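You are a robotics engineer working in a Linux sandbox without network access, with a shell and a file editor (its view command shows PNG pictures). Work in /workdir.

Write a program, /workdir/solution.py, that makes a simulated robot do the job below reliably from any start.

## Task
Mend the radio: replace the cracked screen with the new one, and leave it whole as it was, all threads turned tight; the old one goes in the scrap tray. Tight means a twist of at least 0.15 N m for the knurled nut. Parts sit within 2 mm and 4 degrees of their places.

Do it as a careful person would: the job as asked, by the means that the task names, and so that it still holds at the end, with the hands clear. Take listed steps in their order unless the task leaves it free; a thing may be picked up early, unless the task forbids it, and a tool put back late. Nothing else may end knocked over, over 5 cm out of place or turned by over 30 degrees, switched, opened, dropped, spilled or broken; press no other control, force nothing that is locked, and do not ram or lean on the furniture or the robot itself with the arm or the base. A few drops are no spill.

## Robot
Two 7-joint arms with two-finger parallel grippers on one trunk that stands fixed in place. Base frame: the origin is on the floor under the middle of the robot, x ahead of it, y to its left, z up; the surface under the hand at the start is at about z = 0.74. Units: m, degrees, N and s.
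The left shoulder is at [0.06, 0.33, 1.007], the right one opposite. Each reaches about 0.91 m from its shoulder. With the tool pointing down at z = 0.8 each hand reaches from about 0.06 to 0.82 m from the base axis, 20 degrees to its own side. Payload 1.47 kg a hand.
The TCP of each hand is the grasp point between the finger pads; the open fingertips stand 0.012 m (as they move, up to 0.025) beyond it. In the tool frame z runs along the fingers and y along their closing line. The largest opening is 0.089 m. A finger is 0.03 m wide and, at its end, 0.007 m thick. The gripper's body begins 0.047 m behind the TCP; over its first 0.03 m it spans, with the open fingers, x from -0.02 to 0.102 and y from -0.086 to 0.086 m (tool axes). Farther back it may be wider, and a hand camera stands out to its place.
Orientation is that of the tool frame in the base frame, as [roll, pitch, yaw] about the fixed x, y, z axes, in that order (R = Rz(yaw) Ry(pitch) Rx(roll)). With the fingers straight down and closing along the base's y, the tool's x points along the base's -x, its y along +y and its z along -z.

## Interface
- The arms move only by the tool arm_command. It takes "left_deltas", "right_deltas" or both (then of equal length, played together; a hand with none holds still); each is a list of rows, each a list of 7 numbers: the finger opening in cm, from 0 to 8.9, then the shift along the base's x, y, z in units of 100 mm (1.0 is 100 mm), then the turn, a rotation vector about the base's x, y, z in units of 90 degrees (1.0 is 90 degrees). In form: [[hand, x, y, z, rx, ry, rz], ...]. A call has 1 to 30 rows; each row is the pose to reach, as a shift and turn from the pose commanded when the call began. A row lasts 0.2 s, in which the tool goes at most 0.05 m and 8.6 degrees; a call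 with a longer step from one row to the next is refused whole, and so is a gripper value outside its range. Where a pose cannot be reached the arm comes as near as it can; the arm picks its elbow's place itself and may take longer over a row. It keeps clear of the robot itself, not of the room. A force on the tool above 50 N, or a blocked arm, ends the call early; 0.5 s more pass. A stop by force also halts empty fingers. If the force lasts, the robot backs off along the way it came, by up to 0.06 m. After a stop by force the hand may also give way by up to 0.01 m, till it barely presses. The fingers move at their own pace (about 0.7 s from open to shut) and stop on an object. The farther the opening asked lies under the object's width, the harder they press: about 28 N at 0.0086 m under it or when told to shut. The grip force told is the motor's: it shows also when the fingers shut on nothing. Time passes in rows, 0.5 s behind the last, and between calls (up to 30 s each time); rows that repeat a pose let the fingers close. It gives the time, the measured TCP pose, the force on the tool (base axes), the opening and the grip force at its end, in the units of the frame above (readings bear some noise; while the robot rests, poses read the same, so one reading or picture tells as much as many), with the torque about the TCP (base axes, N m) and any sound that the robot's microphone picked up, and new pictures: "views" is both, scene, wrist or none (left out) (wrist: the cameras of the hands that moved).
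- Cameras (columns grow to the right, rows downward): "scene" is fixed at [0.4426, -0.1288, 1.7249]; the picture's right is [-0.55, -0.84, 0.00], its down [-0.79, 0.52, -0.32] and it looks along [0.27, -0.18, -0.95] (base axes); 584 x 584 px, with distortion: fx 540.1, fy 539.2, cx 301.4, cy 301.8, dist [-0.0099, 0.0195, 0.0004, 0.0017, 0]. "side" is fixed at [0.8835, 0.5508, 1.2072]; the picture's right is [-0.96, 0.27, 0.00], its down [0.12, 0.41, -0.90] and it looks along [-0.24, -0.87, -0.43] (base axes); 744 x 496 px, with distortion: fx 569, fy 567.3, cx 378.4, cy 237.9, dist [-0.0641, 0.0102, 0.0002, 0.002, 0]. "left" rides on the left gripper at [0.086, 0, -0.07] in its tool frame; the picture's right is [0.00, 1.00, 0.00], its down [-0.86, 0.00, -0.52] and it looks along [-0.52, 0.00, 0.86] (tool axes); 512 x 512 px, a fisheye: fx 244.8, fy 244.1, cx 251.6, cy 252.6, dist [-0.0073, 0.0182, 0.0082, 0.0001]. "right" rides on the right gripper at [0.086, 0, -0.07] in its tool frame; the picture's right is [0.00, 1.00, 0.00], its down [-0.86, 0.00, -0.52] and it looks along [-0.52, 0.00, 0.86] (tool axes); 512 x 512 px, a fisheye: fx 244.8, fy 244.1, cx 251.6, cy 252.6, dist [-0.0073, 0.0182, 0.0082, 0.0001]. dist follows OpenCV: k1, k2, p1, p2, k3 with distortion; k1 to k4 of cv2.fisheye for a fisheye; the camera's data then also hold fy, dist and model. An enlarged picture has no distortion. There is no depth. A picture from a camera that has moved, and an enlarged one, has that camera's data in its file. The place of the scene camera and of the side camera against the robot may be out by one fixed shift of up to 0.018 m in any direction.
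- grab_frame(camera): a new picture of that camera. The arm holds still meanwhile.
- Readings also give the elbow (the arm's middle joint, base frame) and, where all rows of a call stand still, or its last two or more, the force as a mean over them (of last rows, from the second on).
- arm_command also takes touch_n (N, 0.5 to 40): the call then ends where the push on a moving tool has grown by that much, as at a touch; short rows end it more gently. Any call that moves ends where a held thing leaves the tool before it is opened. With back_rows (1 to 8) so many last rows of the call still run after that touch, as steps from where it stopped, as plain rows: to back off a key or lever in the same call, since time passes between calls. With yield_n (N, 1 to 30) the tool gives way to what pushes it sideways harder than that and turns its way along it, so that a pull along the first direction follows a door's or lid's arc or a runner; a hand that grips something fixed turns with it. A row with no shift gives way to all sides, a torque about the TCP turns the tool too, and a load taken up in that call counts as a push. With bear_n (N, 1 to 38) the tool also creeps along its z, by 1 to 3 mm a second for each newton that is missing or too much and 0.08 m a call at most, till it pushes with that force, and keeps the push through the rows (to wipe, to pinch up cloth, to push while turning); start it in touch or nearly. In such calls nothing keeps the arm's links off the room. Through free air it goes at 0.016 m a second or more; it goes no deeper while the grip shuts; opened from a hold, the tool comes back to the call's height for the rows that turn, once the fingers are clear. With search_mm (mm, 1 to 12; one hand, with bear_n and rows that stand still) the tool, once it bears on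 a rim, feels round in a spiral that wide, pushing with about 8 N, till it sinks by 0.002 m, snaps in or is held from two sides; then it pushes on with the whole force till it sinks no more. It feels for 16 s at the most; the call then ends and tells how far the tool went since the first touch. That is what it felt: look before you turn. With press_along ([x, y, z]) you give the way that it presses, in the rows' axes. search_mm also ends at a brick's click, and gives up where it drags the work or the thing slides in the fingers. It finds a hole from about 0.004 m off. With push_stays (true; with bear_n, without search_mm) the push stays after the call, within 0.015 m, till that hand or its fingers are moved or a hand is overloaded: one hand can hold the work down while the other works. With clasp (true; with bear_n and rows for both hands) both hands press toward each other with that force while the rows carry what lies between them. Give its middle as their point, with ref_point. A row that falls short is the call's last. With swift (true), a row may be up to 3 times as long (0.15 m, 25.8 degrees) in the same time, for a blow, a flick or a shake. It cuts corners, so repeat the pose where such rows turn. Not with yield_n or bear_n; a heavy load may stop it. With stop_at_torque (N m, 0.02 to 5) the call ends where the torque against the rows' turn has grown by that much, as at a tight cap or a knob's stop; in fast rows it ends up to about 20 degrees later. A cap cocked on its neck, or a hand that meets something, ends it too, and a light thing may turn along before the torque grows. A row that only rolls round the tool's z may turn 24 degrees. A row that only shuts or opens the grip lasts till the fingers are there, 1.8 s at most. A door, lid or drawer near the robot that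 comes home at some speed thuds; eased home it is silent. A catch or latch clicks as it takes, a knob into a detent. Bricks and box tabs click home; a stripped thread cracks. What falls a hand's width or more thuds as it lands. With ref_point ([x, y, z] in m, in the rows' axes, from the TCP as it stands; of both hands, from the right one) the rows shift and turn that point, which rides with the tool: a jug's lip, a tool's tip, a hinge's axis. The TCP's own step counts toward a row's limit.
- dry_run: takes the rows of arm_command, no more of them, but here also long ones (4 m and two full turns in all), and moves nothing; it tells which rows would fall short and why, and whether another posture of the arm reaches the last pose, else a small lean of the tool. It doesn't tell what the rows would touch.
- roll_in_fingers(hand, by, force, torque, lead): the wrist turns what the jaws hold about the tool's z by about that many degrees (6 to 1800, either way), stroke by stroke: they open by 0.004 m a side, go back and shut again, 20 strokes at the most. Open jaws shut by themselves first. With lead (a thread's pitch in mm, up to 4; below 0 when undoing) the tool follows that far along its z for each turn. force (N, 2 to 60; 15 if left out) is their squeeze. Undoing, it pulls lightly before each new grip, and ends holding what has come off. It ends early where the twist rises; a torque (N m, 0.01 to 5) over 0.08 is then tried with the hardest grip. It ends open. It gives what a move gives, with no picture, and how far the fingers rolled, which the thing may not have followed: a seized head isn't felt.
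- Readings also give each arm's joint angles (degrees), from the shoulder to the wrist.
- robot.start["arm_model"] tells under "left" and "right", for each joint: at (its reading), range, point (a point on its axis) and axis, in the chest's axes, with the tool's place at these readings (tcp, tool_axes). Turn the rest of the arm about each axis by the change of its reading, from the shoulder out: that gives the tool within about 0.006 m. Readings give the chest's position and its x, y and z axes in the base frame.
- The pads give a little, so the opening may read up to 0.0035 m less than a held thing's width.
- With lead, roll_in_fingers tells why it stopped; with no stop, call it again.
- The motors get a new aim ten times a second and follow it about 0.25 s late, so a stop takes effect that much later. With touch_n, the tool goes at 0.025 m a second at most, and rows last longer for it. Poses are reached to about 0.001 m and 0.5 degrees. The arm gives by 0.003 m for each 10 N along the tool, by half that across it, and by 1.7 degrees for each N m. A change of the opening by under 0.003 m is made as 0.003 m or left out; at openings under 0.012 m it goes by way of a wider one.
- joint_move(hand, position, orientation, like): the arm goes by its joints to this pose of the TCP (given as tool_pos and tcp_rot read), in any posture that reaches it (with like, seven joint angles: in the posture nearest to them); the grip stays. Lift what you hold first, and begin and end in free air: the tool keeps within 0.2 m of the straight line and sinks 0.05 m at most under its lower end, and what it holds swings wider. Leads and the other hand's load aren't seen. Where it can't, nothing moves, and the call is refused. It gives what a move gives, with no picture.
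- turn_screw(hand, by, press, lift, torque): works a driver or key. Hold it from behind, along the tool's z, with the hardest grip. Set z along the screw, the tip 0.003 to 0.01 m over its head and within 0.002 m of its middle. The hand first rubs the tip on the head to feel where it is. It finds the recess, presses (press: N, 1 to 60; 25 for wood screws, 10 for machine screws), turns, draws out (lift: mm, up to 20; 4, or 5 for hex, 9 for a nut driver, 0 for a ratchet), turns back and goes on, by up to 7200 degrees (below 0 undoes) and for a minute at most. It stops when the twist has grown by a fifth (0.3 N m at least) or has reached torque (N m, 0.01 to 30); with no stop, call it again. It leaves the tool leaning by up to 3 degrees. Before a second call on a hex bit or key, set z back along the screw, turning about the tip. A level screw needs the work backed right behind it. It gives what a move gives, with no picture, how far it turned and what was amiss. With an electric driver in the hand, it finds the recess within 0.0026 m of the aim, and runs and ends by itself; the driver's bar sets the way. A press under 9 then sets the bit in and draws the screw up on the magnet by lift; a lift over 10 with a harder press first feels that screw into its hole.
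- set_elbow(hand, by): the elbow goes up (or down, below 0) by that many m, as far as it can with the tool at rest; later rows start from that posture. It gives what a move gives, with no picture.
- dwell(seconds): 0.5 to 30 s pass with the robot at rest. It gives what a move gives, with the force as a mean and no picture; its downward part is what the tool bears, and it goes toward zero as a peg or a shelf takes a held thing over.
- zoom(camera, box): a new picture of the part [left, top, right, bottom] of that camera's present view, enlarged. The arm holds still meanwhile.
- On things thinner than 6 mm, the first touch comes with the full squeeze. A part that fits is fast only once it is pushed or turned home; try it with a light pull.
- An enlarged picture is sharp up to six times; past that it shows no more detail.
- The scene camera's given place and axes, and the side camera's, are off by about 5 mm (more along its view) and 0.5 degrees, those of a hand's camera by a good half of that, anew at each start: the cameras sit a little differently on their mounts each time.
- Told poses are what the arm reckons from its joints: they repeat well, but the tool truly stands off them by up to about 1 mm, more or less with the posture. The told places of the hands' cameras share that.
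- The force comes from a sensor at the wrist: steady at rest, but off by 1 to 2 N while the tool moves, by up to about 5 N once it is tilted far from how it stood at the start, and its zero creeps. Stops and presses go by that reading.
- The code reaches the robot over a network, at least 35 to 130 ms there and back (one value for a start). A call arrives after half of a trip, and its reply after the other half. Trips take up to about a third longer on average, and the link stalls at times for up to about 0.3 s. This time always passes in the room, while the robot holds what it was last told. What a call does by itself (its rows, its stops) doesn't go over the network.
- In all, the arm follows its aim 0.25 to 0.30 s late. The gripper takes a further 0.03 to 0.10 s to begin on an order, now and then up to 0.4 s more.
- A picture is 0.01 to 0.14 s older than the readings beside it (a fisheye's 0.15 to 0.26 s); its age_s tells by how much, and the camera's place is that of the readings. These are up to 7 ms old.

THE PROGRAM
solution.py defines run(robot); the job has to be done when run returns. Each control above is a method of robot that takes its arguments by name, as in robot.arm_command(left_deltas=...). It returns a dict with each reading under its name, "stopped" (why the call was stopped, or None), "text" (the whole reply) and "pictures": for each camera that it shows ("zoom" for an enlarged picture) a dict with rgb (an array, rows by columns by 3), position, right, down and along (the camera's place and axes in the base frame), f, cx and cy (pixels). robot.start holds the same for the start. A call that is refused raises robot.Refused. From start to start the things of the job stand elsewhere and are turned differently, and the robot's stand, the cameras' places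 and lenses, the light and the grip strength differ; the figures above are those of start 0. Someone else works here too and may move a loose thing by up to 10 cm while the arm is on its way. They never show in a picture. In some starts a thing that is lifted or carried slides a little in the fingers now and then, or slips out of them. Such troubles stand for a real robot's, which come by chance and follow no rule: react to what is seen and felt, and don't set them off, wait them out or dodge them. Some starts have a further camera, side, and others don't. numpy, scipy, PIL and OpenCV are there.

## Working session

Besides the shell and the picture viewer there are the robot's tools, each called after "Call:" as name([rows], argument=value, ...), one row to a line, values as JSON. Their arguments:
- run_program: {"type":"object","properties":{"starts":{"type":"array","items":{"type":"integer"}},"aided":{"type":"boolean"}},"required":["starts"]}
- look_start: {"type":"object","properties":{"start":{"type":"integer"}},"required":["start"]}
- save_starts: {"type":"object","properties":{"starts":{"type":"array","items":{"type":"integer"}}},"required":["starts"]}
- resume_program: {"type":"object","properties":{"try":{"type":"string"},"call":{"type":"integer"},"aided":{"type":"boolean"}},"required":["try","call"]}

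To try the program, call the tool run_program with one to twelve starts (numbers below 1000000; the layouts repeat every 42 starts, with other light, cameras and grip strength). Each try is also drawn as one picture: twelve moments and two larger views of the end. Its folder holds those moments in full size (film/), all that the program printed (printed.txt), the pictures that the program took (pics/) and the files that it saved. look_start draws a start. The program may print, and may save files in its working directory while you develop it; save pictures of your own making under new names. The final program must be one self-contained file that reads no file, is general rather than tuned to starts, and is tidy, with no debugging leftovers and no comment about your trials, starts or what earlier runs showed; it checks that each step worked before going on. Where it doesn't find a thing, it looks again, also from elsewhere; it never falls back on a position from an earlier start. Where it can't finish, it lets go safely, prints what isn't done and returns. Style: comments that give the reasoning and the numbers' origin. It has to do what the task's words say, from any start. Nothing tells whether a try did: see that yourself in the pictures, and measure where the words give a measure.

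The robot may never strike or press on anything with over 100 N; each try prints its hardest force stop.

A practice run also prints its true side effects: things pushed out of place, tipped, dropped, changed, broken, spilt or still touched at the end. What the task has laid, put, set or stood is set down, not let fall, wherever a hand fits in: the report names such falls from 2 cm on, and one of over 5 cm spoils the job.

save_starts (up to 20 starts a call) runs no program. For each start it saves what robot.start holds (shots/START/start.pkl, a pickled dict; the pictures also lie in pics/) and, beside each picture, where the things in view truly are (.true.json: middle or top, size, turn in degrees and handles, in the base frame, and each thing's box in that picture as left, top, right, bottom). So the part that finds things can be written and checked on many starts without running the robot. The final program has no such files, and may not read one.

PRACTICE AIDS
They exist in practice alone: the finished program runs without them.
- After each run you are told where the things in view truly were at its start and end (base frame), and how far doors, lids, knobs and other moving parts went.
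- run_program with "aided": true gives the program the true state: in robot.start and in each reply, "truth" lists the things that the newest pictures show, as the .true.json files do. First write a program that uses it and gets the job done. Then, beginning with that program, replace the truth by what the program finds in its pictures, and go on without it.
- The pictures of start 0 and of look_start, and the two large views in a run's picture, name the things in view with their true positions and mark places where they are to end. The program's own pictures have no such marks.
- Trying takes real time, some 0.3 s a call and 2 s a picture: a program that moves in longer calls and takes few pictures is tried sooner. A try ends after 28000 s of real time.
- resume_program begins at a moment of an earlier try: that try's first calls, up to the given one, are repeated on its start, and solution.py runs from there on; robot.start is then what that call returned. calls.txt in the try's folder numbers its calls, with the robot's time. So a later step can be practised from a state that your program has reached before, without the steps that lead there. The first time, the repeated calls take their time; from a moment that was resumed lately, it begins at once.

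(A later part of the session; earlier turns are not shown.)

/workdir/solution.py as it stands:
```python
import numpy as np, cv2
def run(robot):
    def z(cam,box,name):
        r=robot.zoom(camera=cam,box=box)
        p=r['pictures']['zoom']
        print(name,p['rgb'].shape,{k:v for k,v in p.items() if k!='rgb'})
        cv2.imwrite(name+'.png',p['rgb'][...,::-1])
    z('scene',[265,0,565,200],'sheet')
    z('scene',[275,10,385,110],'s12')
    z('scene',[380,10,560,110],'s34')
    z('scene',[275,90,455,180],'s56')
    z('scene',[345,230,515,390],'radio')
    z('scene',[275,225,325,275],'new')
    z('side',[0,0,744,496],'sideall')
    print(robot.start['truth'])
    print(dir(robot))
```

Call:
run_program(starts=[11], aided=true)

```text
start 11: the program ran to its end; ended at 1 s after 7 calls; force stops 0; side effects: none; picture: runs/005_start11/film.png
truly, at the start (base frame, m): radio body middle [0.678, -0.206, 0.773], turned -138.0 degrees; new screen middle [0.773, -0.007, 0.749], turned -36.0 degrees; screen frame middle [0.634, -0.157, 0.775], turned -138.0 degrees; face plate middle [0.665, -0.192, 0.783], turned -138.0 degrees; knurled nut middle [0.679, -0.112, 0.789], turned -138.0 degrees; knurled nut middle [0.584, -0.197, 0.789], turned -138.0 degrees; cracked screen middle [0.634, -0.157, 0.77], turned -138.0 degrees; scrap top [0.717, 0.262, 0.744], turned -96.0 degrees
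truly, at the end (base frame, m): radio body middle [0.678, -0.206, 0.773], turned -138.0 degrees; new screen middle [0.773, -0.007, 0.749], turned -36.0 degrees; screen frame middle [0.634, -0.157, 0.775], turned -138.0 degrees; face plate middle [0.665, -0.192, 0.783], turned -138.0 degrees; knurled nut middle [0.679, -0.112, 0.789], turned -138.0 degrees; knurled nut middle [0.584, -0.197, 0.789], turned -138.0 degrees; cracked screen middle [0.634, -0.157, 0.77], turned -138.0 degrees; scrap top [0.717, 0.262, 0.744], turned -96.0 degrees
rray([-0.0591, -0.9983,  0.    ]), 'down': array([-0.9552,  0.0565, -0.2904]), 'along': array([ 0.2899, -0.0172, -0.9569]), 'f': 2185.9, 'cx': 86.1, 'cy': 834.3, 'age_s': 0.031}
radio (584, 584, 3) {'position': array([0.3907, 0.0136, 1.7627]), 'right': array([-0.0591, -0.9983,  0.    ]), 'down': array([-0.9552,  0.0565, -0.2904]), 'along': array([ 0.2899, -0.0172, -0.9569]), 'f': 2317.1, 'cx': -149.9, 'cy': 263.6, 'age_s': 0.028}
new (584, 584, 3) {'position': array([0.3907, 0.0136, 1.7627]), 'right': array([-0.0591, -0.9983,  0.    ]), 'down': array([-0.9552,  0.0565, -0.2904]), 'along': array([ 0.2899, -0.0172, -0.9569]), 'f': 7847.4, 'cx': 308.4, 'cy': 896.4, 'age_s': 0.038}
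sideall (500, 744, 3) {'position': array([0.0235, 0.9816, 1.3126]), 'right': array([-0.844 , -0.5363,  0.    ]), 'down': array([-0.1822,  0.2867, -0.9405]), 'along': array([ 0.5044, -0.7938, -0.3397]), 'f': 627.4, 'cx': 380.2, 'cy': 239.9, 'age_s': 0.026}
[{'name': 'radio body', 'centre': [0.678, -0.206, 0.773], 'size': [0.17, 0.19, 0.066], 'yaw': -138.0, 'tilt': 0, 'foot_top_z': [0.74, 0.806]}, {'name': 'new screen', 'centre': [0.773, -0.007, 0.749], 'size': [0.052, 0.032, 0.019], 'yaw': -36.0, 'tilt': 0, 'foot_top_z': [0.74, 0.759]}, {'name': 'screen frame', 'centre': [0.634, -0.157, 0.775], 'size': [0.065, 0.045, 0.018], 'yaw': -138.0, 'tilt': 0, 'foot_top_z': [0.766, 0.783]}, {'name': 'face plate', 'centre': [0.665, -0.192, 0.783], 'size': [0.17, 0.15, 0.034], 'yaw': -138.0, 'tilt': 0, 'foot_top_z': [0.766, 0.8]}, {'name': 'knurled nut', 'centre': [0.679, -0.112, 0.789], 'size': [0.025, 0.024, 0.014], 'yaw': -138.0, 'tilt': 0, 'foot_top_z': [0.782, 0.796]}, {'name': 'knurled nut', 'centre': [0.584, -0.197, 0.789], 'size': [0.025, 0.024, 0.014], 'yaw': -138.0, 'tilt': 0, 'foot_top_z': [0.782, 0.796]}, {'name': 'cracked screen', 'centre': [0.634, -0.157, 0.77], 'size': [0.052, 0.032, 0.019], 'yaw': -138.0, 'tilt': 0, 'foot_top_z': [0.761, 0.78]}, {'name': 'scrap', 'top': [0.717, 0.262, 0.744], 'size': [0.124, 0.094], 'yaw': -96.0}]
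['Refused', '__class__', '__delattr__', '__dict__', '__dir__', '__doc__', '__eq__', '__firstlineno__', '__format__', '__ge__', '__getattr__', '__getattribute__', '__getstate__', '__gt__', '__hash__', '__init__', '__init_subclass__', '__le__', '__lt__', '__module__', '__ne__', '__new__', '__reduce__', '__reduce_ex__', '__repr__', '__setattr__', '__sizeof__', '__static_attributes__', '__str__', '__subclasshook__', '__weakref__', '_answer', '_n', 'start']
```

```bash
cd /workdir; ls runs/005_start11 runs/005_start11/pics; cat runs/005_start11/calls.txt; python3 -c "
import cv2,numpy as np
d='runs/005_start11/'
ims=[cv2.imread(d+n+'.png') for n in ['sheet','s12','s34','s56','radio','new']]
print([i.shape for i in ims])
ims=[cv2.copyMakeBorder(i,0,584-i.shape[0],0,584-i.shape[1],0) for i in ims]
cv2.imwrite('v/m.png',np.vstack([np.hstack(ims[:3]),np.hstack(ims[3:])]))"
```

```text
runs/005_start11:
calls.txt
film
film.png
new.png
pics
printed.txt
radio.png
s12.png
s34.png
s56.png
sheet.png
sideall.png
solution.py

runs/005_start11/pics:
000_left.json
000_left.png
000_right.json
000_right.png
000_scene.json
000_scene.png
000_side.json
000_side.png
001_zoom.json
001_zoom.png
002_zoom.json
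002_zoom.png
003_zoom.json
003_zoom.png
004_zoom.json
004_zoom.png
005_zoom.json
005_zoom.png
006_zoom.json
006_zoom.png
007_zoom.json
007_zoom.png
1 0.1 s zoom
2 0.2 s zoom
3 0.3 s zoom
4 0.5 s zoom
5 0.6 s zoom
6 0.7 s zoom
7 0.8 s zoom
[(584, 584, 3), (584, 584, 3), (584, 584, 3), (584, 584, 3), (584, 584, 3), (584, 584, 3)]
```

View /workdir/v/m.png

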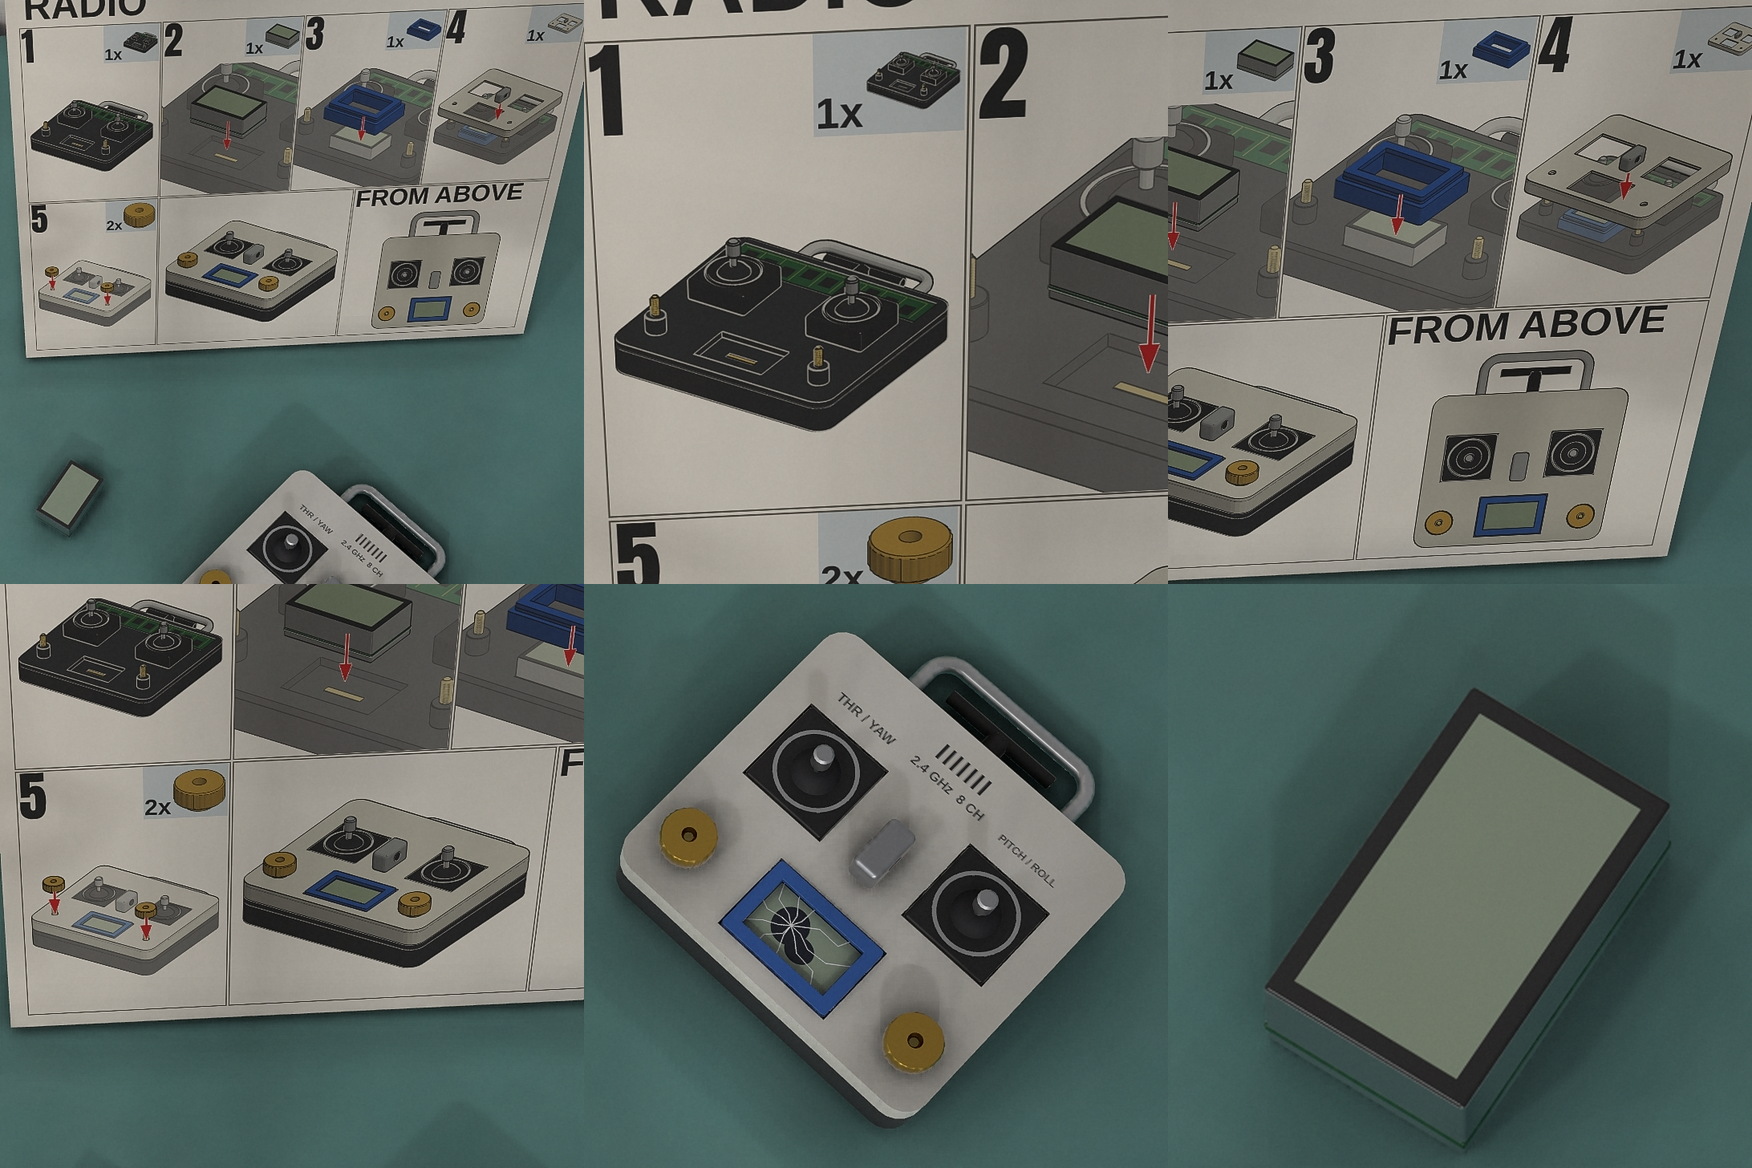

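```bash
cd /workdir; python3 -c "
import pickle,cv2,numpy as np
ims=[]
for i in range(12,42):
    s=pickle.load(open(f'shots/{i}/start.pkl','rb'))
    im=s['pictures']['scene']['rgb']
    im=cv2.resize(im,(330,330),interpolation=cv2.INTER_AREA); im=im.copy()
    cv2.putText(im,str(i),(10,30),0,1,(255,255,0),2)
    ims.append(im)
m=np.vstack([np.hstack(ims[j*6:j*6+6]) for j in range(5)])
cv2.imwrite('v/m.png',m[...,::-1])
"
```

```text
(no output)
```

View /workdir/v/m.png

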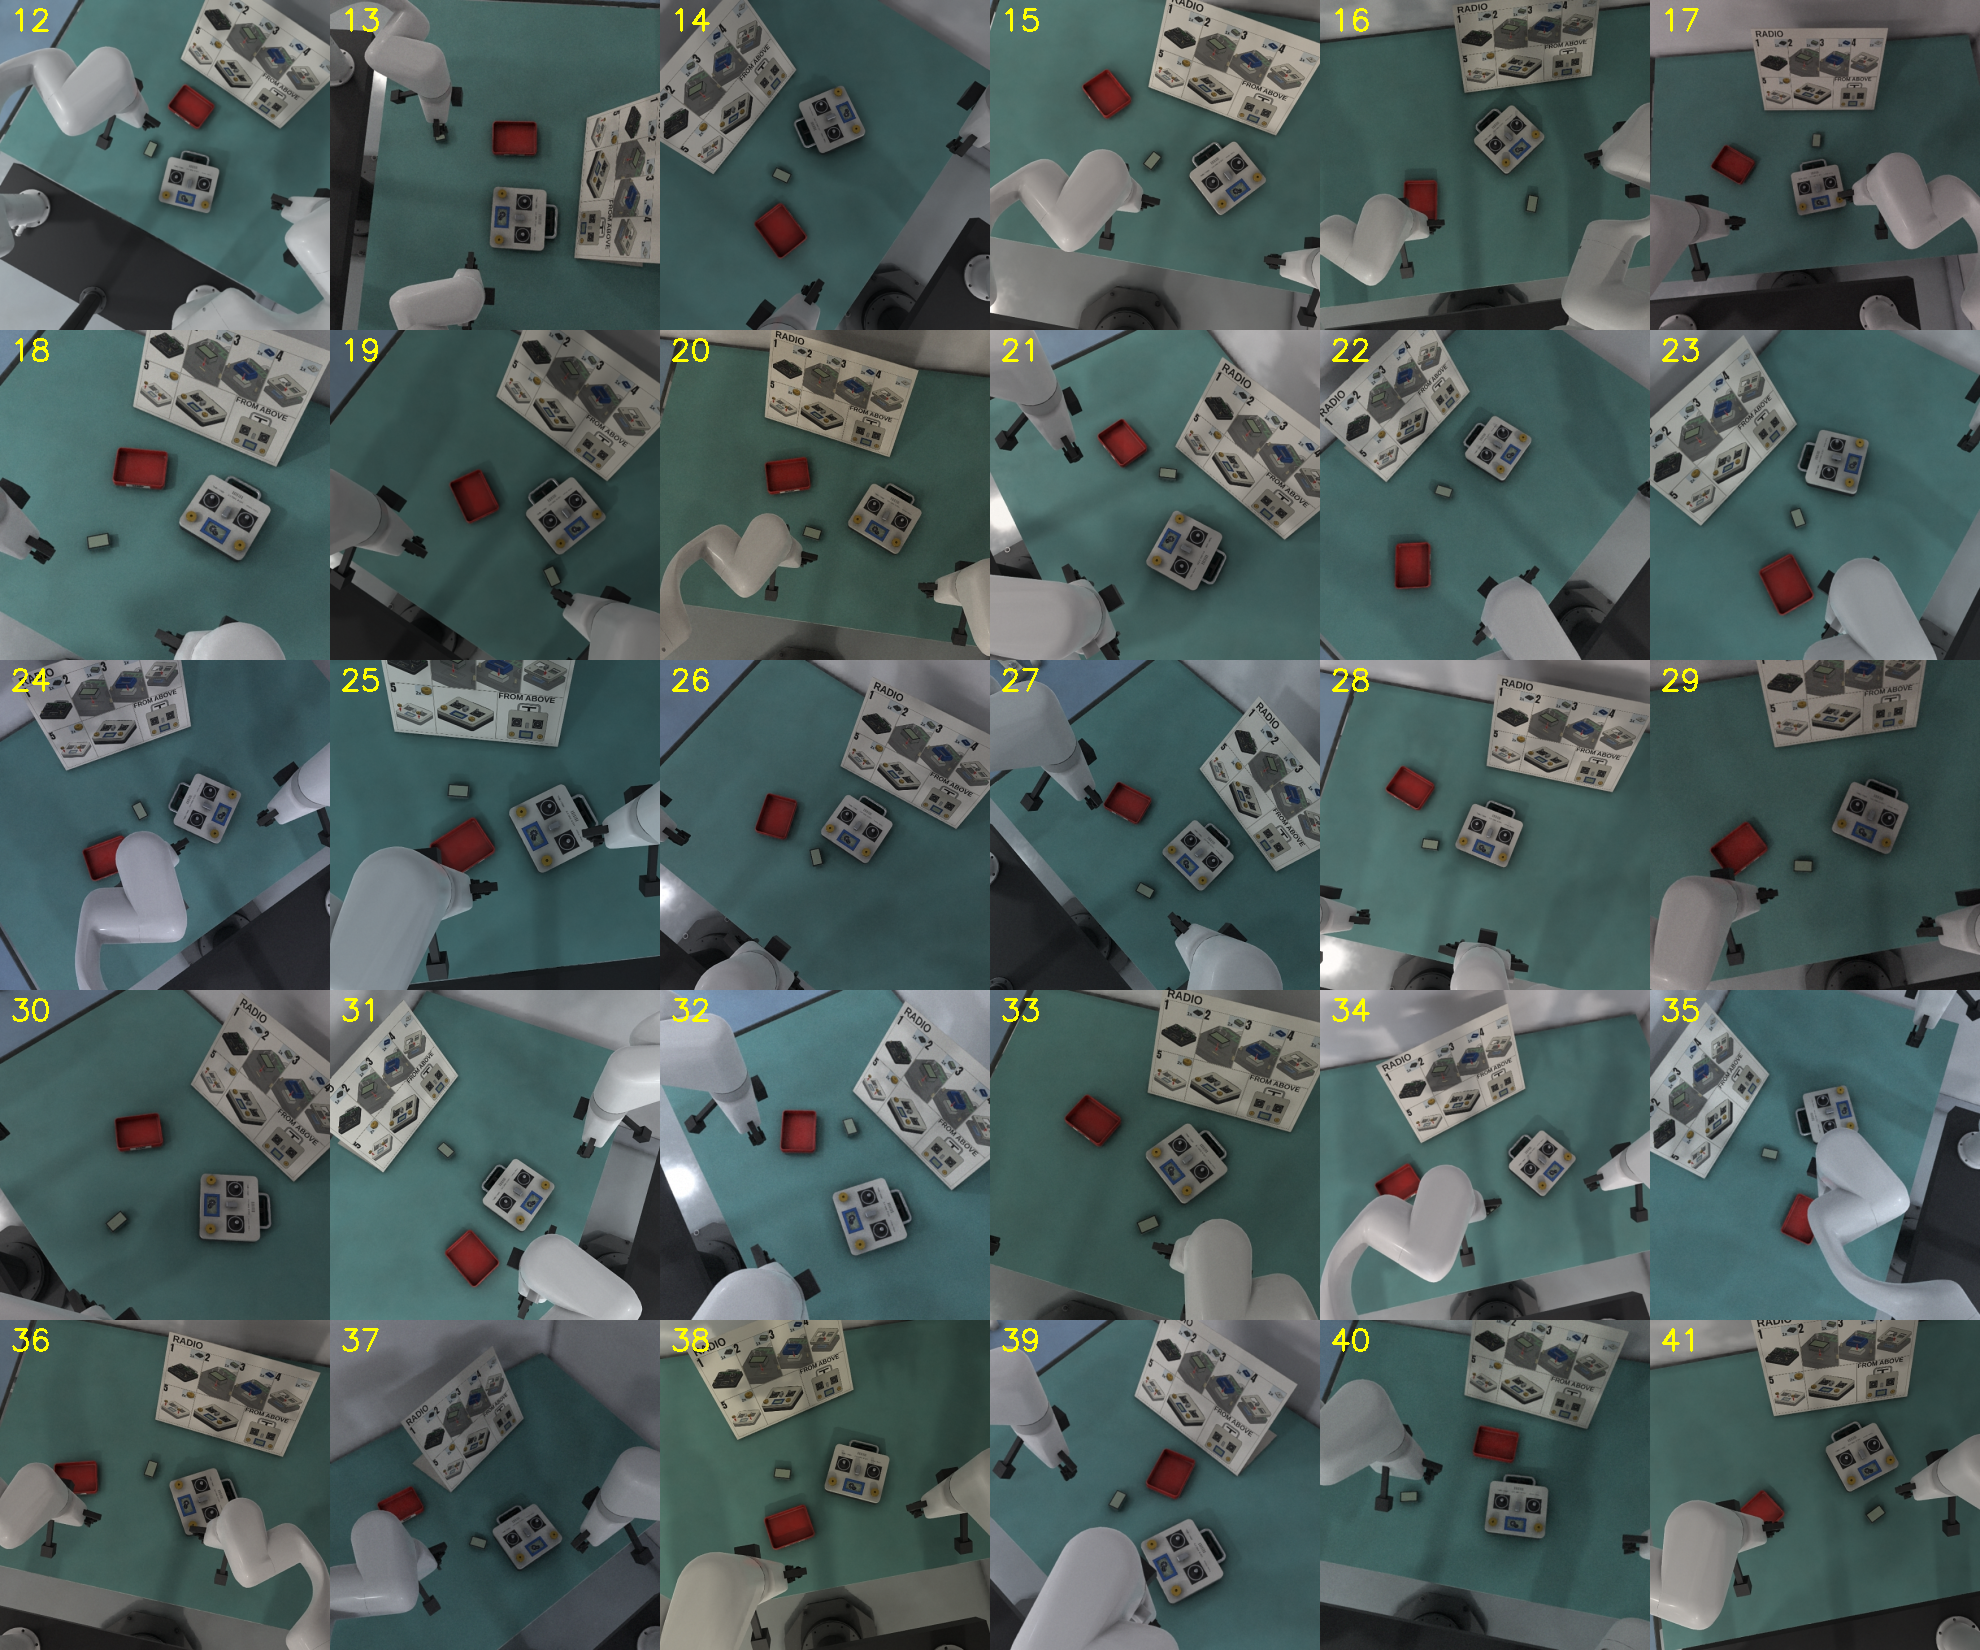

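```bash
cd /workdir; cat > tab.py <<'E'
import json,glob,pickle,numpy as np
def truth(i):
    T={}
    for f in sorted(glob.glob(f'shots/{i}/pics/*.true.json')):
        for t in json.load(open(f))['things']:
            T.setdefault(t['name'],t)
    return T
if __name__=='__main__':
  SL=np.array([.06,.33]);SR=np.array([.06,-.33])
  for i in range(42):
    T=truth(i)
    c=np.array(T['face plate']['centre'][:2]);a=np.radians(T['face plate']['yaw'])
    R=np.array([[np.cos(a),-np.sin(a)],[np.sin(a),np.cos(a)]])
    d=lambda p:'%.3f/%.3f'%(np.linalg.norm(p-SR),np.linalg.norm(p-SL))
    lug=c+R@[0,0]
    az=np.degrees(np.arctan2(*(lug-SR)[::-1]))
    print(i,'lug',d(lug),'n1',d(c+R@[-.064,-.05]),'n2',d(c+R@[.064,-.05]),'new',d(np.array(T['new screen']['centre'][:2])),'tray',d(np.array(T['scrap']['top'][:2])), 'rel yaw %d'%(T['face plate']['yaw']+90-az), 'tray' if 'scrap tray' in T else 'fixed?')
E
python3 tab.py; python3 -c "
import pickle,numpy as np
s=pickle.load(open('/workdir/shots/0/start.pkl','rb'))
P=np.array(s['arm_model']['right']['point']);print(np.linalg.norm(P[3]-P[1]),np.linalg.norm(P[4]-P[3]),np.linalg.norm(P[6]-P[5]))
"
```

```text
0 lug 0.555/0.860 n1 0.483/0.787 n2 0.545/0.913 new 0.668/0.777 tray 0.804/0.797 rel yaw 26 tray
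1 lug 0.467/0.847 n1 0.387/0.788 n2 0.479/0.915 new 0.514/0.533 tray 0.611/0.738 rel yaw 42 tray
2 lug 0.393/0.795 n1 0.380/0.719 n2 0.325/0.793 new 0.537/0.689 tray 0.720/0.746 rel yaw -22 tray
3 lug 0.701/0.904 n1 0.635/0.825 n2 0.678/0.943 new 0.473/0.610 tray 0.848/0.797 rel yaw 18 fixed?
4 lug 0.583/0.745 n1 0.626/0.709 n2 0.505/0.689 new 0.615/0.612 tray 0.755/0.708 rel yaw -66 tray
5 lug 0.565/0.825 n1 0.567/0.760 n2 0.487/0.800 new 0.535/0.630 tray 0.551/0.474 rel yaw -35 tray
6 lug 0.533/0.716 n1 0.555/0.656 n2 0.451/0.683 new 0.612/0.621 tray 0.760/0.608 rel yaw -50 tray
7 lug 0.514/0.680 n1 0.579/0.665 n2 0.452/0.609 new 0.550/0.409 tray 0.767/0.646 rel yaw -89 fixed?
8 lug 0.514/0.719 n1 0.469/0.639 n2 0.468/0.755 new 0.663/0.693 tray 0.437/0.443 rel yaw 0 tray
9 lug 0.636/0.879 n1 0.559/0.811 n2 0.638/0.939 new 0.590/0.656 tray 0.838/0.702 rel yaw 35 tray
10 lug 0.596/0.826 n1 0.558/0.745 n2 0.541/0.840 new 0.667/0.682 tray 0.827/0.825 rel yaw -6 fixed?
11 lug 0.621/0.799 n1 0.656/0.761 n2 0.540/0.744 new 0.783/0.789 tray 0.884/0.661 rel yaw -60 fixed?
12 lug 0.394/0.532 n1 0.380/0.455 n2 0.326/0.577 new 0.542/0.446 tray 0.660/0.637 rel yaw -22 tray
13 lug 0.630/0.740 n1 0.611/0.662 n2 0.562/0.741 new 0.578/0.398 tray 0.731/0.606 rel yaw -21 tray
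14 lug 0.638/0.998 n1 0.561/0.958 n2 0.685/1.076 new 0.656/0.849 tray 0.602/0.694 rel yaw 70 tray
15 lug 0.605/0.822 n1 0.527/0.759 n2 0.608/0.887 new 0.691/0.703 tray 0.940/0.817 rel yaw 36 fixed?
16 lug 0.616/0.791 n1 0.546/0.719 n2 0.601/0.846 new 0.405/0.684 tray 0.620/0.493 rel yaw 23 tray
17 lug 0.461/0.658 n1 0.435/0.577 n2 0.399/0.686 new 0.636/0.799 tray 0.720/0.586 rel yaw -14 tray
18 lug 0.694/0.896 n1 0.665/0.819 n2 0.633/0.894 new 0.602/0.603 tray 0.792/0.791 rel yaw -13 tray
19 lug 0.604/0.790 n1 0.523/0.752 n2 0.635/0.868 new 0.436/0.723 tray 0.628/0.574 rel yaw 57 tray
20 lug 0.600/0.795 n1 0.603/0.729 n2 0.522/0.771 new 0.614/0.615 tray 0.810/0.724 rel yaw -35 tray
21 lug 0.590/0.864 n1 0.628/0.833 n2 0.510/0.802 new 0.714/0.788 tray 0.727/0.656 rel yaw -62 tray
22 lug 0.700/0.881 n1 0.656/0.801 n2 0.651/0.895 new 0.799/0.798 tray 0.848/0.647 rel yaw -2 tray
23 lug 0.628/0.925 n1 0.560/0.846 n2 0.609/0.966 new 0.655/0.791 tray 0.651/0.634 rel yaw 20 tray
24 lug 0.495/0.671 n1 0.439/0.597 n2 0.461/0.724 new 0.670/0.656 tray 0.715/0.533 rel yaw 9 tray
25 lug 0.504/0.599 n1 0.577/0.588 n2 0.453/0.526 new 0.726/0.591 tray 0.625/0.457 rel yaw -99 tray
26 lug 0.716/0.891 n1 0.678/0.812 n2 0.660/0.897 new 0.588/0.752 tray 0.686/0.673 rel yaw -7 tray
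27 lug 0.565/0.685 n1 0.549/0.605 n2 0.496/0.693 new 0.417/0.526 tray 0.694/0.510 rel yaw -22 tray
28 lug 0.692/0.806 n1 0.681/0.734 n2 0.619/0.791 new 0.707/0.663 tray 0.906/0.785 rel yaw -26 fixed?
29 lug 0.625/0.703 n1 0.656/0.653 n2 0.544/0.659 new 0.657/0.516 tray 0.830/0.550 rel yaw -56 tray
30 lug 0.665/0.995 n1 0.665/0.940 n2 0.588/0.956 new 0.416/0.718 tray 0.658/0.741 rel yaw -34 fixed?
31 lug 0.555/0.615 n1 0.569/0.544 n2 0.475/0.601 new 0.783/0.864 tray 0.730/0.559 rel yaw -43 tray
32 lug 0.571/0.768 n1 0.559/0.693 n2 0.500/0.763 new 0.758/0.710 tray 0.682/0.557 rel yaw -25 tray
33 lug 0.656/0.860 n1 0.671/0.808 n2 0.575/0.818 new 0.491/0.694 tray 0.800/0.759 rel yaw -45 fixed?
34 lug 0.553/0.813 n1 0.479/0.745 n2 0.548/0.873 new 0.513/0.604 tray 0.781/0.587 rel yaw 29 tray
35 lug 0.496/0.783 n1 0.424/0.715 n2 0.487/0.843 new 0.678/0.758 tray 0.607/0.525 rel yaw 26 tray
36 lug 0.577/0.670 n1 0.639/0.652 n2 0.511/0.602 new 0.725/0.645 tray 0.818/0.520 rel yaw -84 tray
37 lug 0.481/0.736 n1 0.454/0.655 n2 0.421/0.755 new 0.594/0.697 tray 0.886/0.857 rel yaw -13 tray
38 lug 0.600/0.780 n1 0.606/0.715 n2 0.521/0.754 new 0.728/0.693 tray 0.591/0.543 rel yaw -38 tray
39 lug 0.478/0.768 n1 0.470/0.692 n2 0.406/0.763 new 0.570/0.606 tray 0.692/0.768 rel yaw -26 tray
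40 lug 0.469/0.733 n1 0.434/0.652 n2 0.414/0.760 new 0.604/0.509 tray 0.688/0.814 rel yaw -7 tray
41 lug 0.582/0.747 n1 0.535/0.666 n2 0.536/0.779 new 0.417/0.635 tray 0.666/0.472 rel yaw 0 tray
0.2976259565293323 0.35120193621334156 0.12324305254252674
```

```bash
cd /workdir; mkdir -p dev; cat > dev/lib0.py <<'E'
import numpy as np, cv2, pickle, time
from scipy.spatial.transform import Rotation as Rot
np.set_printoptions(precision=4,suppress=True,linewidth=200)
def down(yaw):
    "tool pointing down with its x axis at azimuth yaw (deg)"
    a=np.radians(yaw);c,s=np.cos(a),np.sin(a)
    return np.array([[c,s,0],[s,-c,0],[0,0,-1.]])
def rz(deg):
    a=np.radians(deg);c,s=np.cos(a),np.sin(a)
    return np.array([[c,-s,0],[s,c,0],[0,0,1.]])
class Bot:
    def __init__(s,robot):
        s.r=robot; s.st=dict(robot.start); s.grip={'left':8.9,'right':8.9}; s.n=0; s.log=[]
    def upd(s,r):
        s.st.update({k:v for k,v in r.items()}); return r
    def pose(s,h):
        return np.array(s.st[h+'_tool_pos'],float),Rot.from_euler('xyz',s.st[h+'_tcp_rot'],degrees=True).as_matrix()
    def show(s,h,tag=''):
        st=s.st
        print(tag,'t=%.1f'%st['clock'],st[h+'_tool_pos'],st[h+'_tcp_rot'],'F',st[h+'_ft_force'],'M',st[h+'_moment'],'w',st[h+'_grip_width'],st[h+'_gripper_force'],'stop:',st['stopped'])
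    def move(s,h,p=None,R=None,grip=None,step=0.04,turn=8.0,hold=0,spin=None,**kw):
        p0,R0=s.pose(h)
        p=p0 if p is None else np.array(p,float); R=R0 if R is None else R
        if grip is not None: s.grip[h]=grip*100
        rv=Rot.from_matrix(R@R0.T).as_rotvec(degrees=True)
        if spin is not None: rv=np.array([0,0,spin])
        n=max(1,int(np.ceil(max(np.linalg.norm(p-p0)/step,np.linalg.norm(rv)/turn))))
        if n+hold>30:
            k=(30-hold)/n*.9
            s.move(h,p0+(p-p0)*k,Rot.from_rotvec(rv*k,degrees=True).as_matrix()@R0,step=step,turn=turn,spin=None if spin is None else spin*k)
            return s.move(h,p,R,step=step,turn=turn,hold=hold,**kw)
        rows=[[s.grip[h],*((p-p0)*10*i/n),*(rv/90*i/n)] for i in range(1,n+1)]
        rows+=rows[-1:]*hold
        return s.upd(s.r.arm_command(**{h+'_deltas':[[float(x) for x in r] for r in rows]},**kw))
    def rel(s,h,d,**kw):
        p0,R0=s.pose(h)
        return s.move(h,p0+d,R0,**kw)
    def setgrip(s,h,w,**kw):
        s.grip[h]=w*100
        return s.upd(s.r.arm_command(**{h+'_deltas':[[w*100,0,0,0,0,0,0]]},**kw))
    def pic(s,cam,name,box=None):
        r=s.r.grab_frame(camera=cam) if box is None else s.r.zoom(camera=cam,box=[int(b) for b in box])
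        p=r['pictures'][cam if box is None else 'zoom']
        cv2.imwrite(name+'.png',p['rgb'][...,::-1])
        d=dict(p); d['truth']=r.get('truth'); d['state']={k:v for k,v in s.st.items() if k not in('pictures','text')}; d['cam']=cam; d['box']=box
        pickle.dump(d,open(name+'.pkl','wb'))
        if r.get('truth'): s.st['truth']=r['truth']
        return p
def project(pic,P):
    v=np.atleast_2d(P)-pic['position']
    x,y,z=v@pic['right'],v@pic['down'],v@pic['along']
    d=pic.get('dist')
    if pic.get('model')=='fisheye':
        r=np.hypot(x,y);t=np.arctan2(r,z)
        k=t*(1+d[0]*t**2+d[1]*t**4+d[2]*t**6+d[3]*t**8)/np.maximum(r,1e-12)
        a,b=x*k,y*k
    else:
        a,b=x/z,y/z
        if d is not None:
            r2=a*a+b*b;k=1+d[0]*r2+d[1]*r2**2+d[4]*r2**3
            a,b=a*k+2*d[2]*a*b+d[3]*(r2+2*a*a),b*k+d[2]*(r2+2*b*b)+2*d[3]*a*b
    return np.stack([pic['cx']+pic['f']*a,pic['cy']+pic.get('fy',pic['f'])*b],-1)
def radio_from_truth(T):
    loc={'radio body':[(0,.02)],'face plate':[(0,0)],'screen frame':[(0,-.046)],'knurled nut':[(-.064,-.05),(.064,-.05)]}
    pl=[t for t in T if t['name']=='face plate'][0]; yaw=pl['yaw']
    nuts=[np.array(t['centre']) for t in T if t['name']=='knurled nut']
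    R=rz(yaw)
    cs=[np.array(pl['centre'])]+[sum(nuts)/2-R@[0,-.05,0]]*2+[np.array(t['centre'])-R@[0,-.046,0] for t in T if t['name']=='screen frame']+[np.array(t['centre'])-R@[0,.02,0] for t in T if t['name']=='radio body']
    c=np.mean(cs,0);c[2]=0.74
    return c,yaw
E
cat > dev/e1.py <<'E'
def run(robot):
    b=Bot(robot); h='right'
    c,yaw=radio_from_truth(robot.start['truth']); R=rz(yaw)
    print(c,yaw)
    print(robot.dry_run(right_deltas=[[8.9,5,0,-2,0,0,0]]))
    r=b.move(h,c+R@[0,-0.02,0.15],down(yaw-90),views='wrist'); b.show(h,'above'); print(r['text'])
    b.pic(h,'a0')
    p=b.pic(h,'a1',[128,100,384,356]); print({k:v for k,v in p.items() if k!='rgb'})
    p=b.pic(h,'a2',[300,100,400,200]); print({k:v for k,v in p.items() if k!='rgb'})
    for k,d in enumerate([90,90,90]):
        b.move(h,c+R@[0,-0.02,0.15],down(yaw-90+90*(k+1))); b.show(h,'turned'); print(b.st['right_joint angles'])
        b.pic(h,'b%d'%k,[128,60,384,316])
    b.move(h,c+R@[0,-0.02,0.15],down(yaw+90))
    n=c+R@[-.064,-.05,0]
    b.move(h,n+[0,0,.09],down(yaw+90),grip=0.04); b.show(h,'over nut')
    b.pic(h,'c0'); b.pic(h,'c1',[176,176,336,336])
    b.move(h,n+[0,0,.066],down(yaw+90),step=.01); b.show(h,'over nut')
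    b.pic(h,'c2',[156,250,356,450])
    b.pic('side','c3')
    r=b.move(h,n+[0,0,.045],down(yaw+90),step=.002,touch_n=4); b.show(h,'touch'); print(r['text'])
    b.rel(h,[0,0,.003]); b.show(h,'up')
    b.pic(h,'c4',[156,250,356,450])
E
cat dev/lib0.py dev/e1.py > solution.py
```

```text
(no output)
```

Call:
run_program(starts=[0], aided=true)

```text
start 0: the program ran to its end; ended at 22 s after 21 calls; force stops 0; side effects: none; picture: runs/006_start0/film.png
truly, at the start (base frame, m): radio body middle [0.633, -0.318, 0.773], turned -63.0 degrees; new screen middle [0.694, -0.12, 0.749], turned -157.0 degrees; screen frame middle [0.574, -0.348, 0.775], turned -63.0 degrees; face plate middle [0.615, -0.327, 0.783], turned -63.0 degrees; knurled nut middle [0.541, -0.293, 0.789], turned -63.0 degrees; knurled nut middle [0.6, -0.407, 0.789], turned -63.0 degrees; cracked screen middle [0.574, -0.348, 0.77], turned -63.0 degrees; scrap top [0.789, 0.009, 0.744], turned -90.0 degrees; scrap tray middle [0.789, 0.009, 0.752], turned -90.0 degrees
truly, at the end (base frame, m): radio body middle [0.633, -0.318, 0.773], turned -63.0 degrees; new screen middle [0.694, -0.12, 0.749], turned -157.0 degrees; screen frame middle [0.574, -0.348, 0.775], turned -63.0 degrees; face plate middle [0.615, -0.327, 0.783], turned -63.0 degrees; knurled nut middle [0.541, -0.293, 0.789], turned -63.0 degrees; knurled nut middle [0.6, -0.407, 0.789], turned -63.0 degrees; cracked screen middle [0.574, -0.348, 0.77], turned -63.0 degrees; scrap top [0.789, 0.009, 0.744], turned -90.0 degrees; scrap tray middle [0.789, 0.009, 0.752], turned -90.0 degrees
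 array([-0.4526,  0.8917,  0.0008]), 'down': array([0.7622, 0.3864, 0.5193]), 'along': array([ 0.4628,  0.2356, -0.8546]), 'f': 379.2, 'cx': 244.9, 'cy': 314.3, 'age_s': 0.218}
{'position': array([ 0.5209, -0.3764,  0.9605]), 'right': array([-0.4526,  0.8917,  0.0007]), 'down': array([0.7622, 0.3865, 0.5193]), 'along': array([ 0.4627,  0.2356, -0.8546]), 'f': 828.0, 'cx': -165.7, 'cy': 695.4, 'age_s': 0.214}
turned t=7.0 [0.5979, -0.3358, 0.8901] [-179.7, -0.1, -63.2] F [0.3, 0.2, 0.3] M [-0.03, 0.03, 0.0] w 0.0888 0.1 stop: None
[-59.2, 39.7, 71.4, 105.6, -41.5, 65.9, 90.0]
turned t=10.2 [0.5972, -0.3352, 0.8897] [179.6, 0.0, 27.4] F [-0.2, 0.1, -0.1] M [0.0, -0.03, 0.0] w 0.0888 0.0 stop: None
[-63.0, 54.0, 83.4, 104.1, -56.1, 76.6, 7.5]
turned t=13.4 [0.5967, -0.3366, 0.8908] [-180.0, 0.0, 116.8] F [-0.3, 0.3, -0.2] M [-0.03, -0.04, 0.0] w 0.0888 0.0 stop: None
[-63.6, 64.4, 90.7, 103.0, -64.8, 85.1, -78.4]
over nut t=17.9 [0.5409, -0.2926, 0.8308] [-179.8, -0.1, 27.0] F [-0.2, 0.3, 0.0] M [-0.05, -0.02, 0.01] w 0.0396 0.0 stop: None
over nut t=19.4 [0.5419, -0.2921, 0.8064] [179.6, 0.1, 27.0] F [0.1, 0.4, 0.2] M [-0.05, 0.01, 0.0] w 0.0396 0.1 stop: None
touch t=20.8 [0.5421, -0.2925, 0.8063] [179.6, 0.1, 26.9] F [-0.1, 0.2, 0.1] M [-0.03, 0.02, 0.0] w 0.0396 0.1 stop: stopped in row 3 (right hand): the force on the tool changed by as much as was asked; the commanded pose now lies on the row's line, as far along as the tool got
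clock: 20.8
left_tool_pos: [0.4628, 0.0128, 1.0199]
left_tcp_rot: [180.0, 0.0, -180.0]
left_ft_force: [-0.2, 0.2, -0.6]
left_moment: [-0.03, -0.03, 0.0]
left_grip_width: 0.0888
left_gripper_force: 0.2
left_joint angles: [24.8, 6.9, 14.3, 100.2, -1.8, 73.1, -140.5]
left_elbow: [0.132, 0.2821, 1.2921]
right_tool_pos: [0.5421, -0.2925, 0.8063]
right_tcp_rot: [179.6, 0.1, 26.9]
right_ft_force: [-0.1, 0.2, 0.1]
right_moment: [-0.03, 0.02, 0.0]
right_grip_width: 0.0396
right_gripper_force: 0.1
right_joint angles: [-64.6, 55.0, 78.7, 120.0, -63.0, 65.0, 18.9]
right_elbow: [0.212, -0.5298, 1.1669]
right joints allow a turn about the tool's z of: [190.0, -200.0]
chest position: [0.0, 0.0001, 1.007]
chest axes: [[1.0, 0.0, 0.0], [0.0, 1.0, 0.0], [0.0, 0.0, 1.0]]
stopped in row 3 (right hand): the force on the tool changed by as much as was asked; the commanded pose now lies on the row's line, as far along as the tool got
up t=21.7 [0.5419, -0.2925, 0.8092] [179.6, 0.1, 26.9] F [0.1, 0.1, -0.2] M [-0.02, 0.02, 0.0] w 0.0396 0.0 stop: None
```

```bash
cd /workdir; head -c 3500 runs/006_start0/printed.txt; cat > mont.py <<'E'
import sys,cv2,numpy as np,glob
def mont(files,out='v/m.png',cols=3,size=512):
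    ims=[]
    for f in files:
        i=cv2.imread(f)
        k=size/max(i.shape[:2]); i=cv2.resize(i,None,fx=k,fy=k,interpolation=cv2.INTER_AREA if k<1 else cv2.INTER_CUBIC)
        i=cv2.copyMakeBorder(i,0,size-i.shape[0],0,size-i.shape[1],0)
        cv2.putText(i,f.split('/')[-1][:-4],(5,20),0,.6,(0,255,255),2); ims.append(i)
    while len(ims)%cols: ims.append(ims[0]*0)
    cv2.imwrite(out,np.vstack([np.hstack(ims[j:j+cols]) for j in range(0,len(ims),cols)]))
if __name__=='__main__':
    mont(sys.argv[3:],cols=int(sys.argv[1]),size=int(sys.argv[2]))
E
python3 mont.py 4 490 runs/006_start0/[abc]?.png
```

```text
[ 0.6151 -0.3272  0.74  ] -63.0
{'stopped': None, 'text': 'right hand would fall short: row 1 (row 1: joint 7 at its end (1 is at the shoulder); short by 0.213 m and 0.0 degrees; no clear posture reaches the last pose from here)', 'right hand would fall short': 'row 1 (row 1: joint 7 at its end (1 is at the shoulder); short by 0.213 m and 0.0 degrees; no clear posture reaches the last pose from here)', 'truth': [{'name': 'radio body', 'centre': [0.633, -0.318, 0.773], 'size': [0.17, 0.19, 0.066], 'yaw': -63.0, 'tilt': 0, 'foot_top_z': [0.74, 0.806]}, {'name': 'new screen', 'centre': [0.694, -0.12, 0.749], 'size': [0.052, 0.032, 0.019], 'yaw': -157.0, 'tilt': 0, 'foot_top_z': [0.74, 0.759]}, {'name': 'screen frame', 'centre': [0.574, -0.348, 0.775], 'size': [0.065, 0.045, 0.018], 'yaw': -63.0, 'tilt': 0, 'foot_top_z': [0.766, 0.783]}, {'name': 'face plate', 'centre': [0.615, -0.327, 0.783], 'size': [0.17, 0.15, 0.034], 'yaw': -63.0, 'tilt': 0, 'foot_top_z': [0.766, 0.8]}, {'name': 'knurled nut', 'centre': [0.541, -0.293, 0.789], 'size': [0.025, 0.024, 0.014], 'yaw': -63.0, 'tilt': 0, 'foot_top_z': [0.782, 0.796]}, {'name': 'knurled nut', 'centre': [0.6, -0.407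, 0.789], 'size': [0.025, 0.024, 0.014], 'yaw': -63.0, 'tilt': 0, 'foot_top_z': [0.782, 0.796]}, {'name': 'cracked screen', 'centre': [0.574, -0.348, 0.77], 'size': [0.052, 0.032, 0.019], 'yaw': -63.0, 'tilt': 0, 'foot_top_z': [0.761, 0.78]}, {'name': 'scrap', 'top': [0.789, 0.009, 0.744], 'size': [0.124, 0.094], 'yaw': -90.0}, {'name': 'scrap tray', 'centre': [0.789, 0.009, 0.752], 'size': [0.13, 0.1, 0.025], 'yaw': -90.0, 'tilt': 0, 'foot_top_z': [0.74, 0.765]}], 'pictures': {}}
above t=2.8 [0.5969, -0.3369, 0.89] [180.0, 0.0, -153.0] F [0.2, -0.1, 0.0] M [0.01, 0.02, 0.0] w 0.0888 0.1 stop: None
clock: 2.8
left_tool_pos: [0.4628, 0.0128, 1.0199]
left_tcp_rot: [180.0, 0.0, -180.0]
left_ft_force: [0.2, -0.1, -0.1]
left_moment: [0.03, 0.04, 0.0]
left_grip_width: 0.0888
left_gripper_force: 0.2
left_joint angles: [24.8, 6.9, 14.3, 100.2, -1.8, 73.1, -140.5]
left_elbow: [0.132, 0.2821, 1.2921]
right_tool_pos: [0.5969, -0.3369, 0.89]
right_tcp_rot: [180.0, 0.0, -153.0]
right_ft_force: [0.2, -0.1, 0.0]
right_moment: [0.01, 0.02, 0.0]
right_grip_width: 0.0888
right_gripper_force: 0.1
right_joint angles: [-50.1, 28.5, 56.8, 107.0, -27.5, 59.6, 171.0]
right_elbow: [0.199, -0.4278, 1.251]
right joints allow a turn about the tool's z of: [10.0, -360.0]
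chest position: [0.0, 0.0001, 1.007]
chest axes: [[1.0, 0.0, 0.0], [0.0, 1.0, 0.0], [0.0, 0.0, 1.0]]
{'position': array([ 0.5209, -0.3764,  0.9605]), 'right': array([-0.4526,  0.8917,  0.0008]), 'down': array([0.7622, 0.3864, 0.5193]), 'along': array([ 0.4628,  0.2356, -0.8546]), 'f': 379.2, 'cx': 244.9, 'cy': 314.3, 'age_s': 0.218}
{'position': array([ 0.5209, -0.3764,  0.9605]), 'right': array([-0.4526,  0.8917,  0.0007]), 'down': array([0.7622, 0.3865, 0.5193]), 'along': array([ 0.4627,  0.2356, -0.8546]), 'f': 828.0, 'cx': -165.7, 'cy': 695.4, 'age_s': 0.214}
turned t=7.0 [0.5979, -0.3358, 0.8901] [-179.7, -0.1, -63.2] F [0.3, 0.2, 0.3] M [-0.03, 0.03, 0.0] w 0.0888 0.1 stop: None
[-59.2, 39.7, 71.4, 105.6, -41.5, 65.9, 90.0]
turned t=10.2 [0.5972, -0.3352, 0.8897] [179.6, 0.0, 27.4] F [-0.2, 0.1, -0.1] M [0.0, -0.03, 0.0] w 0.0888 0.0 stop: None
[-63.0, 54.0, 83.4, 104.1, -56.1, 76.6, 7.5]
turned t=13.4 [0.5967, -0.3366, 0.8908] [-180.0, 0.0, 116.8] F [-0.3, 0.3, -0.2] M [-0.03, -0.04, 0.0] w 0.0888 0.0 stop: None
[-63.6, 64.4, 90.7, 103.0
```

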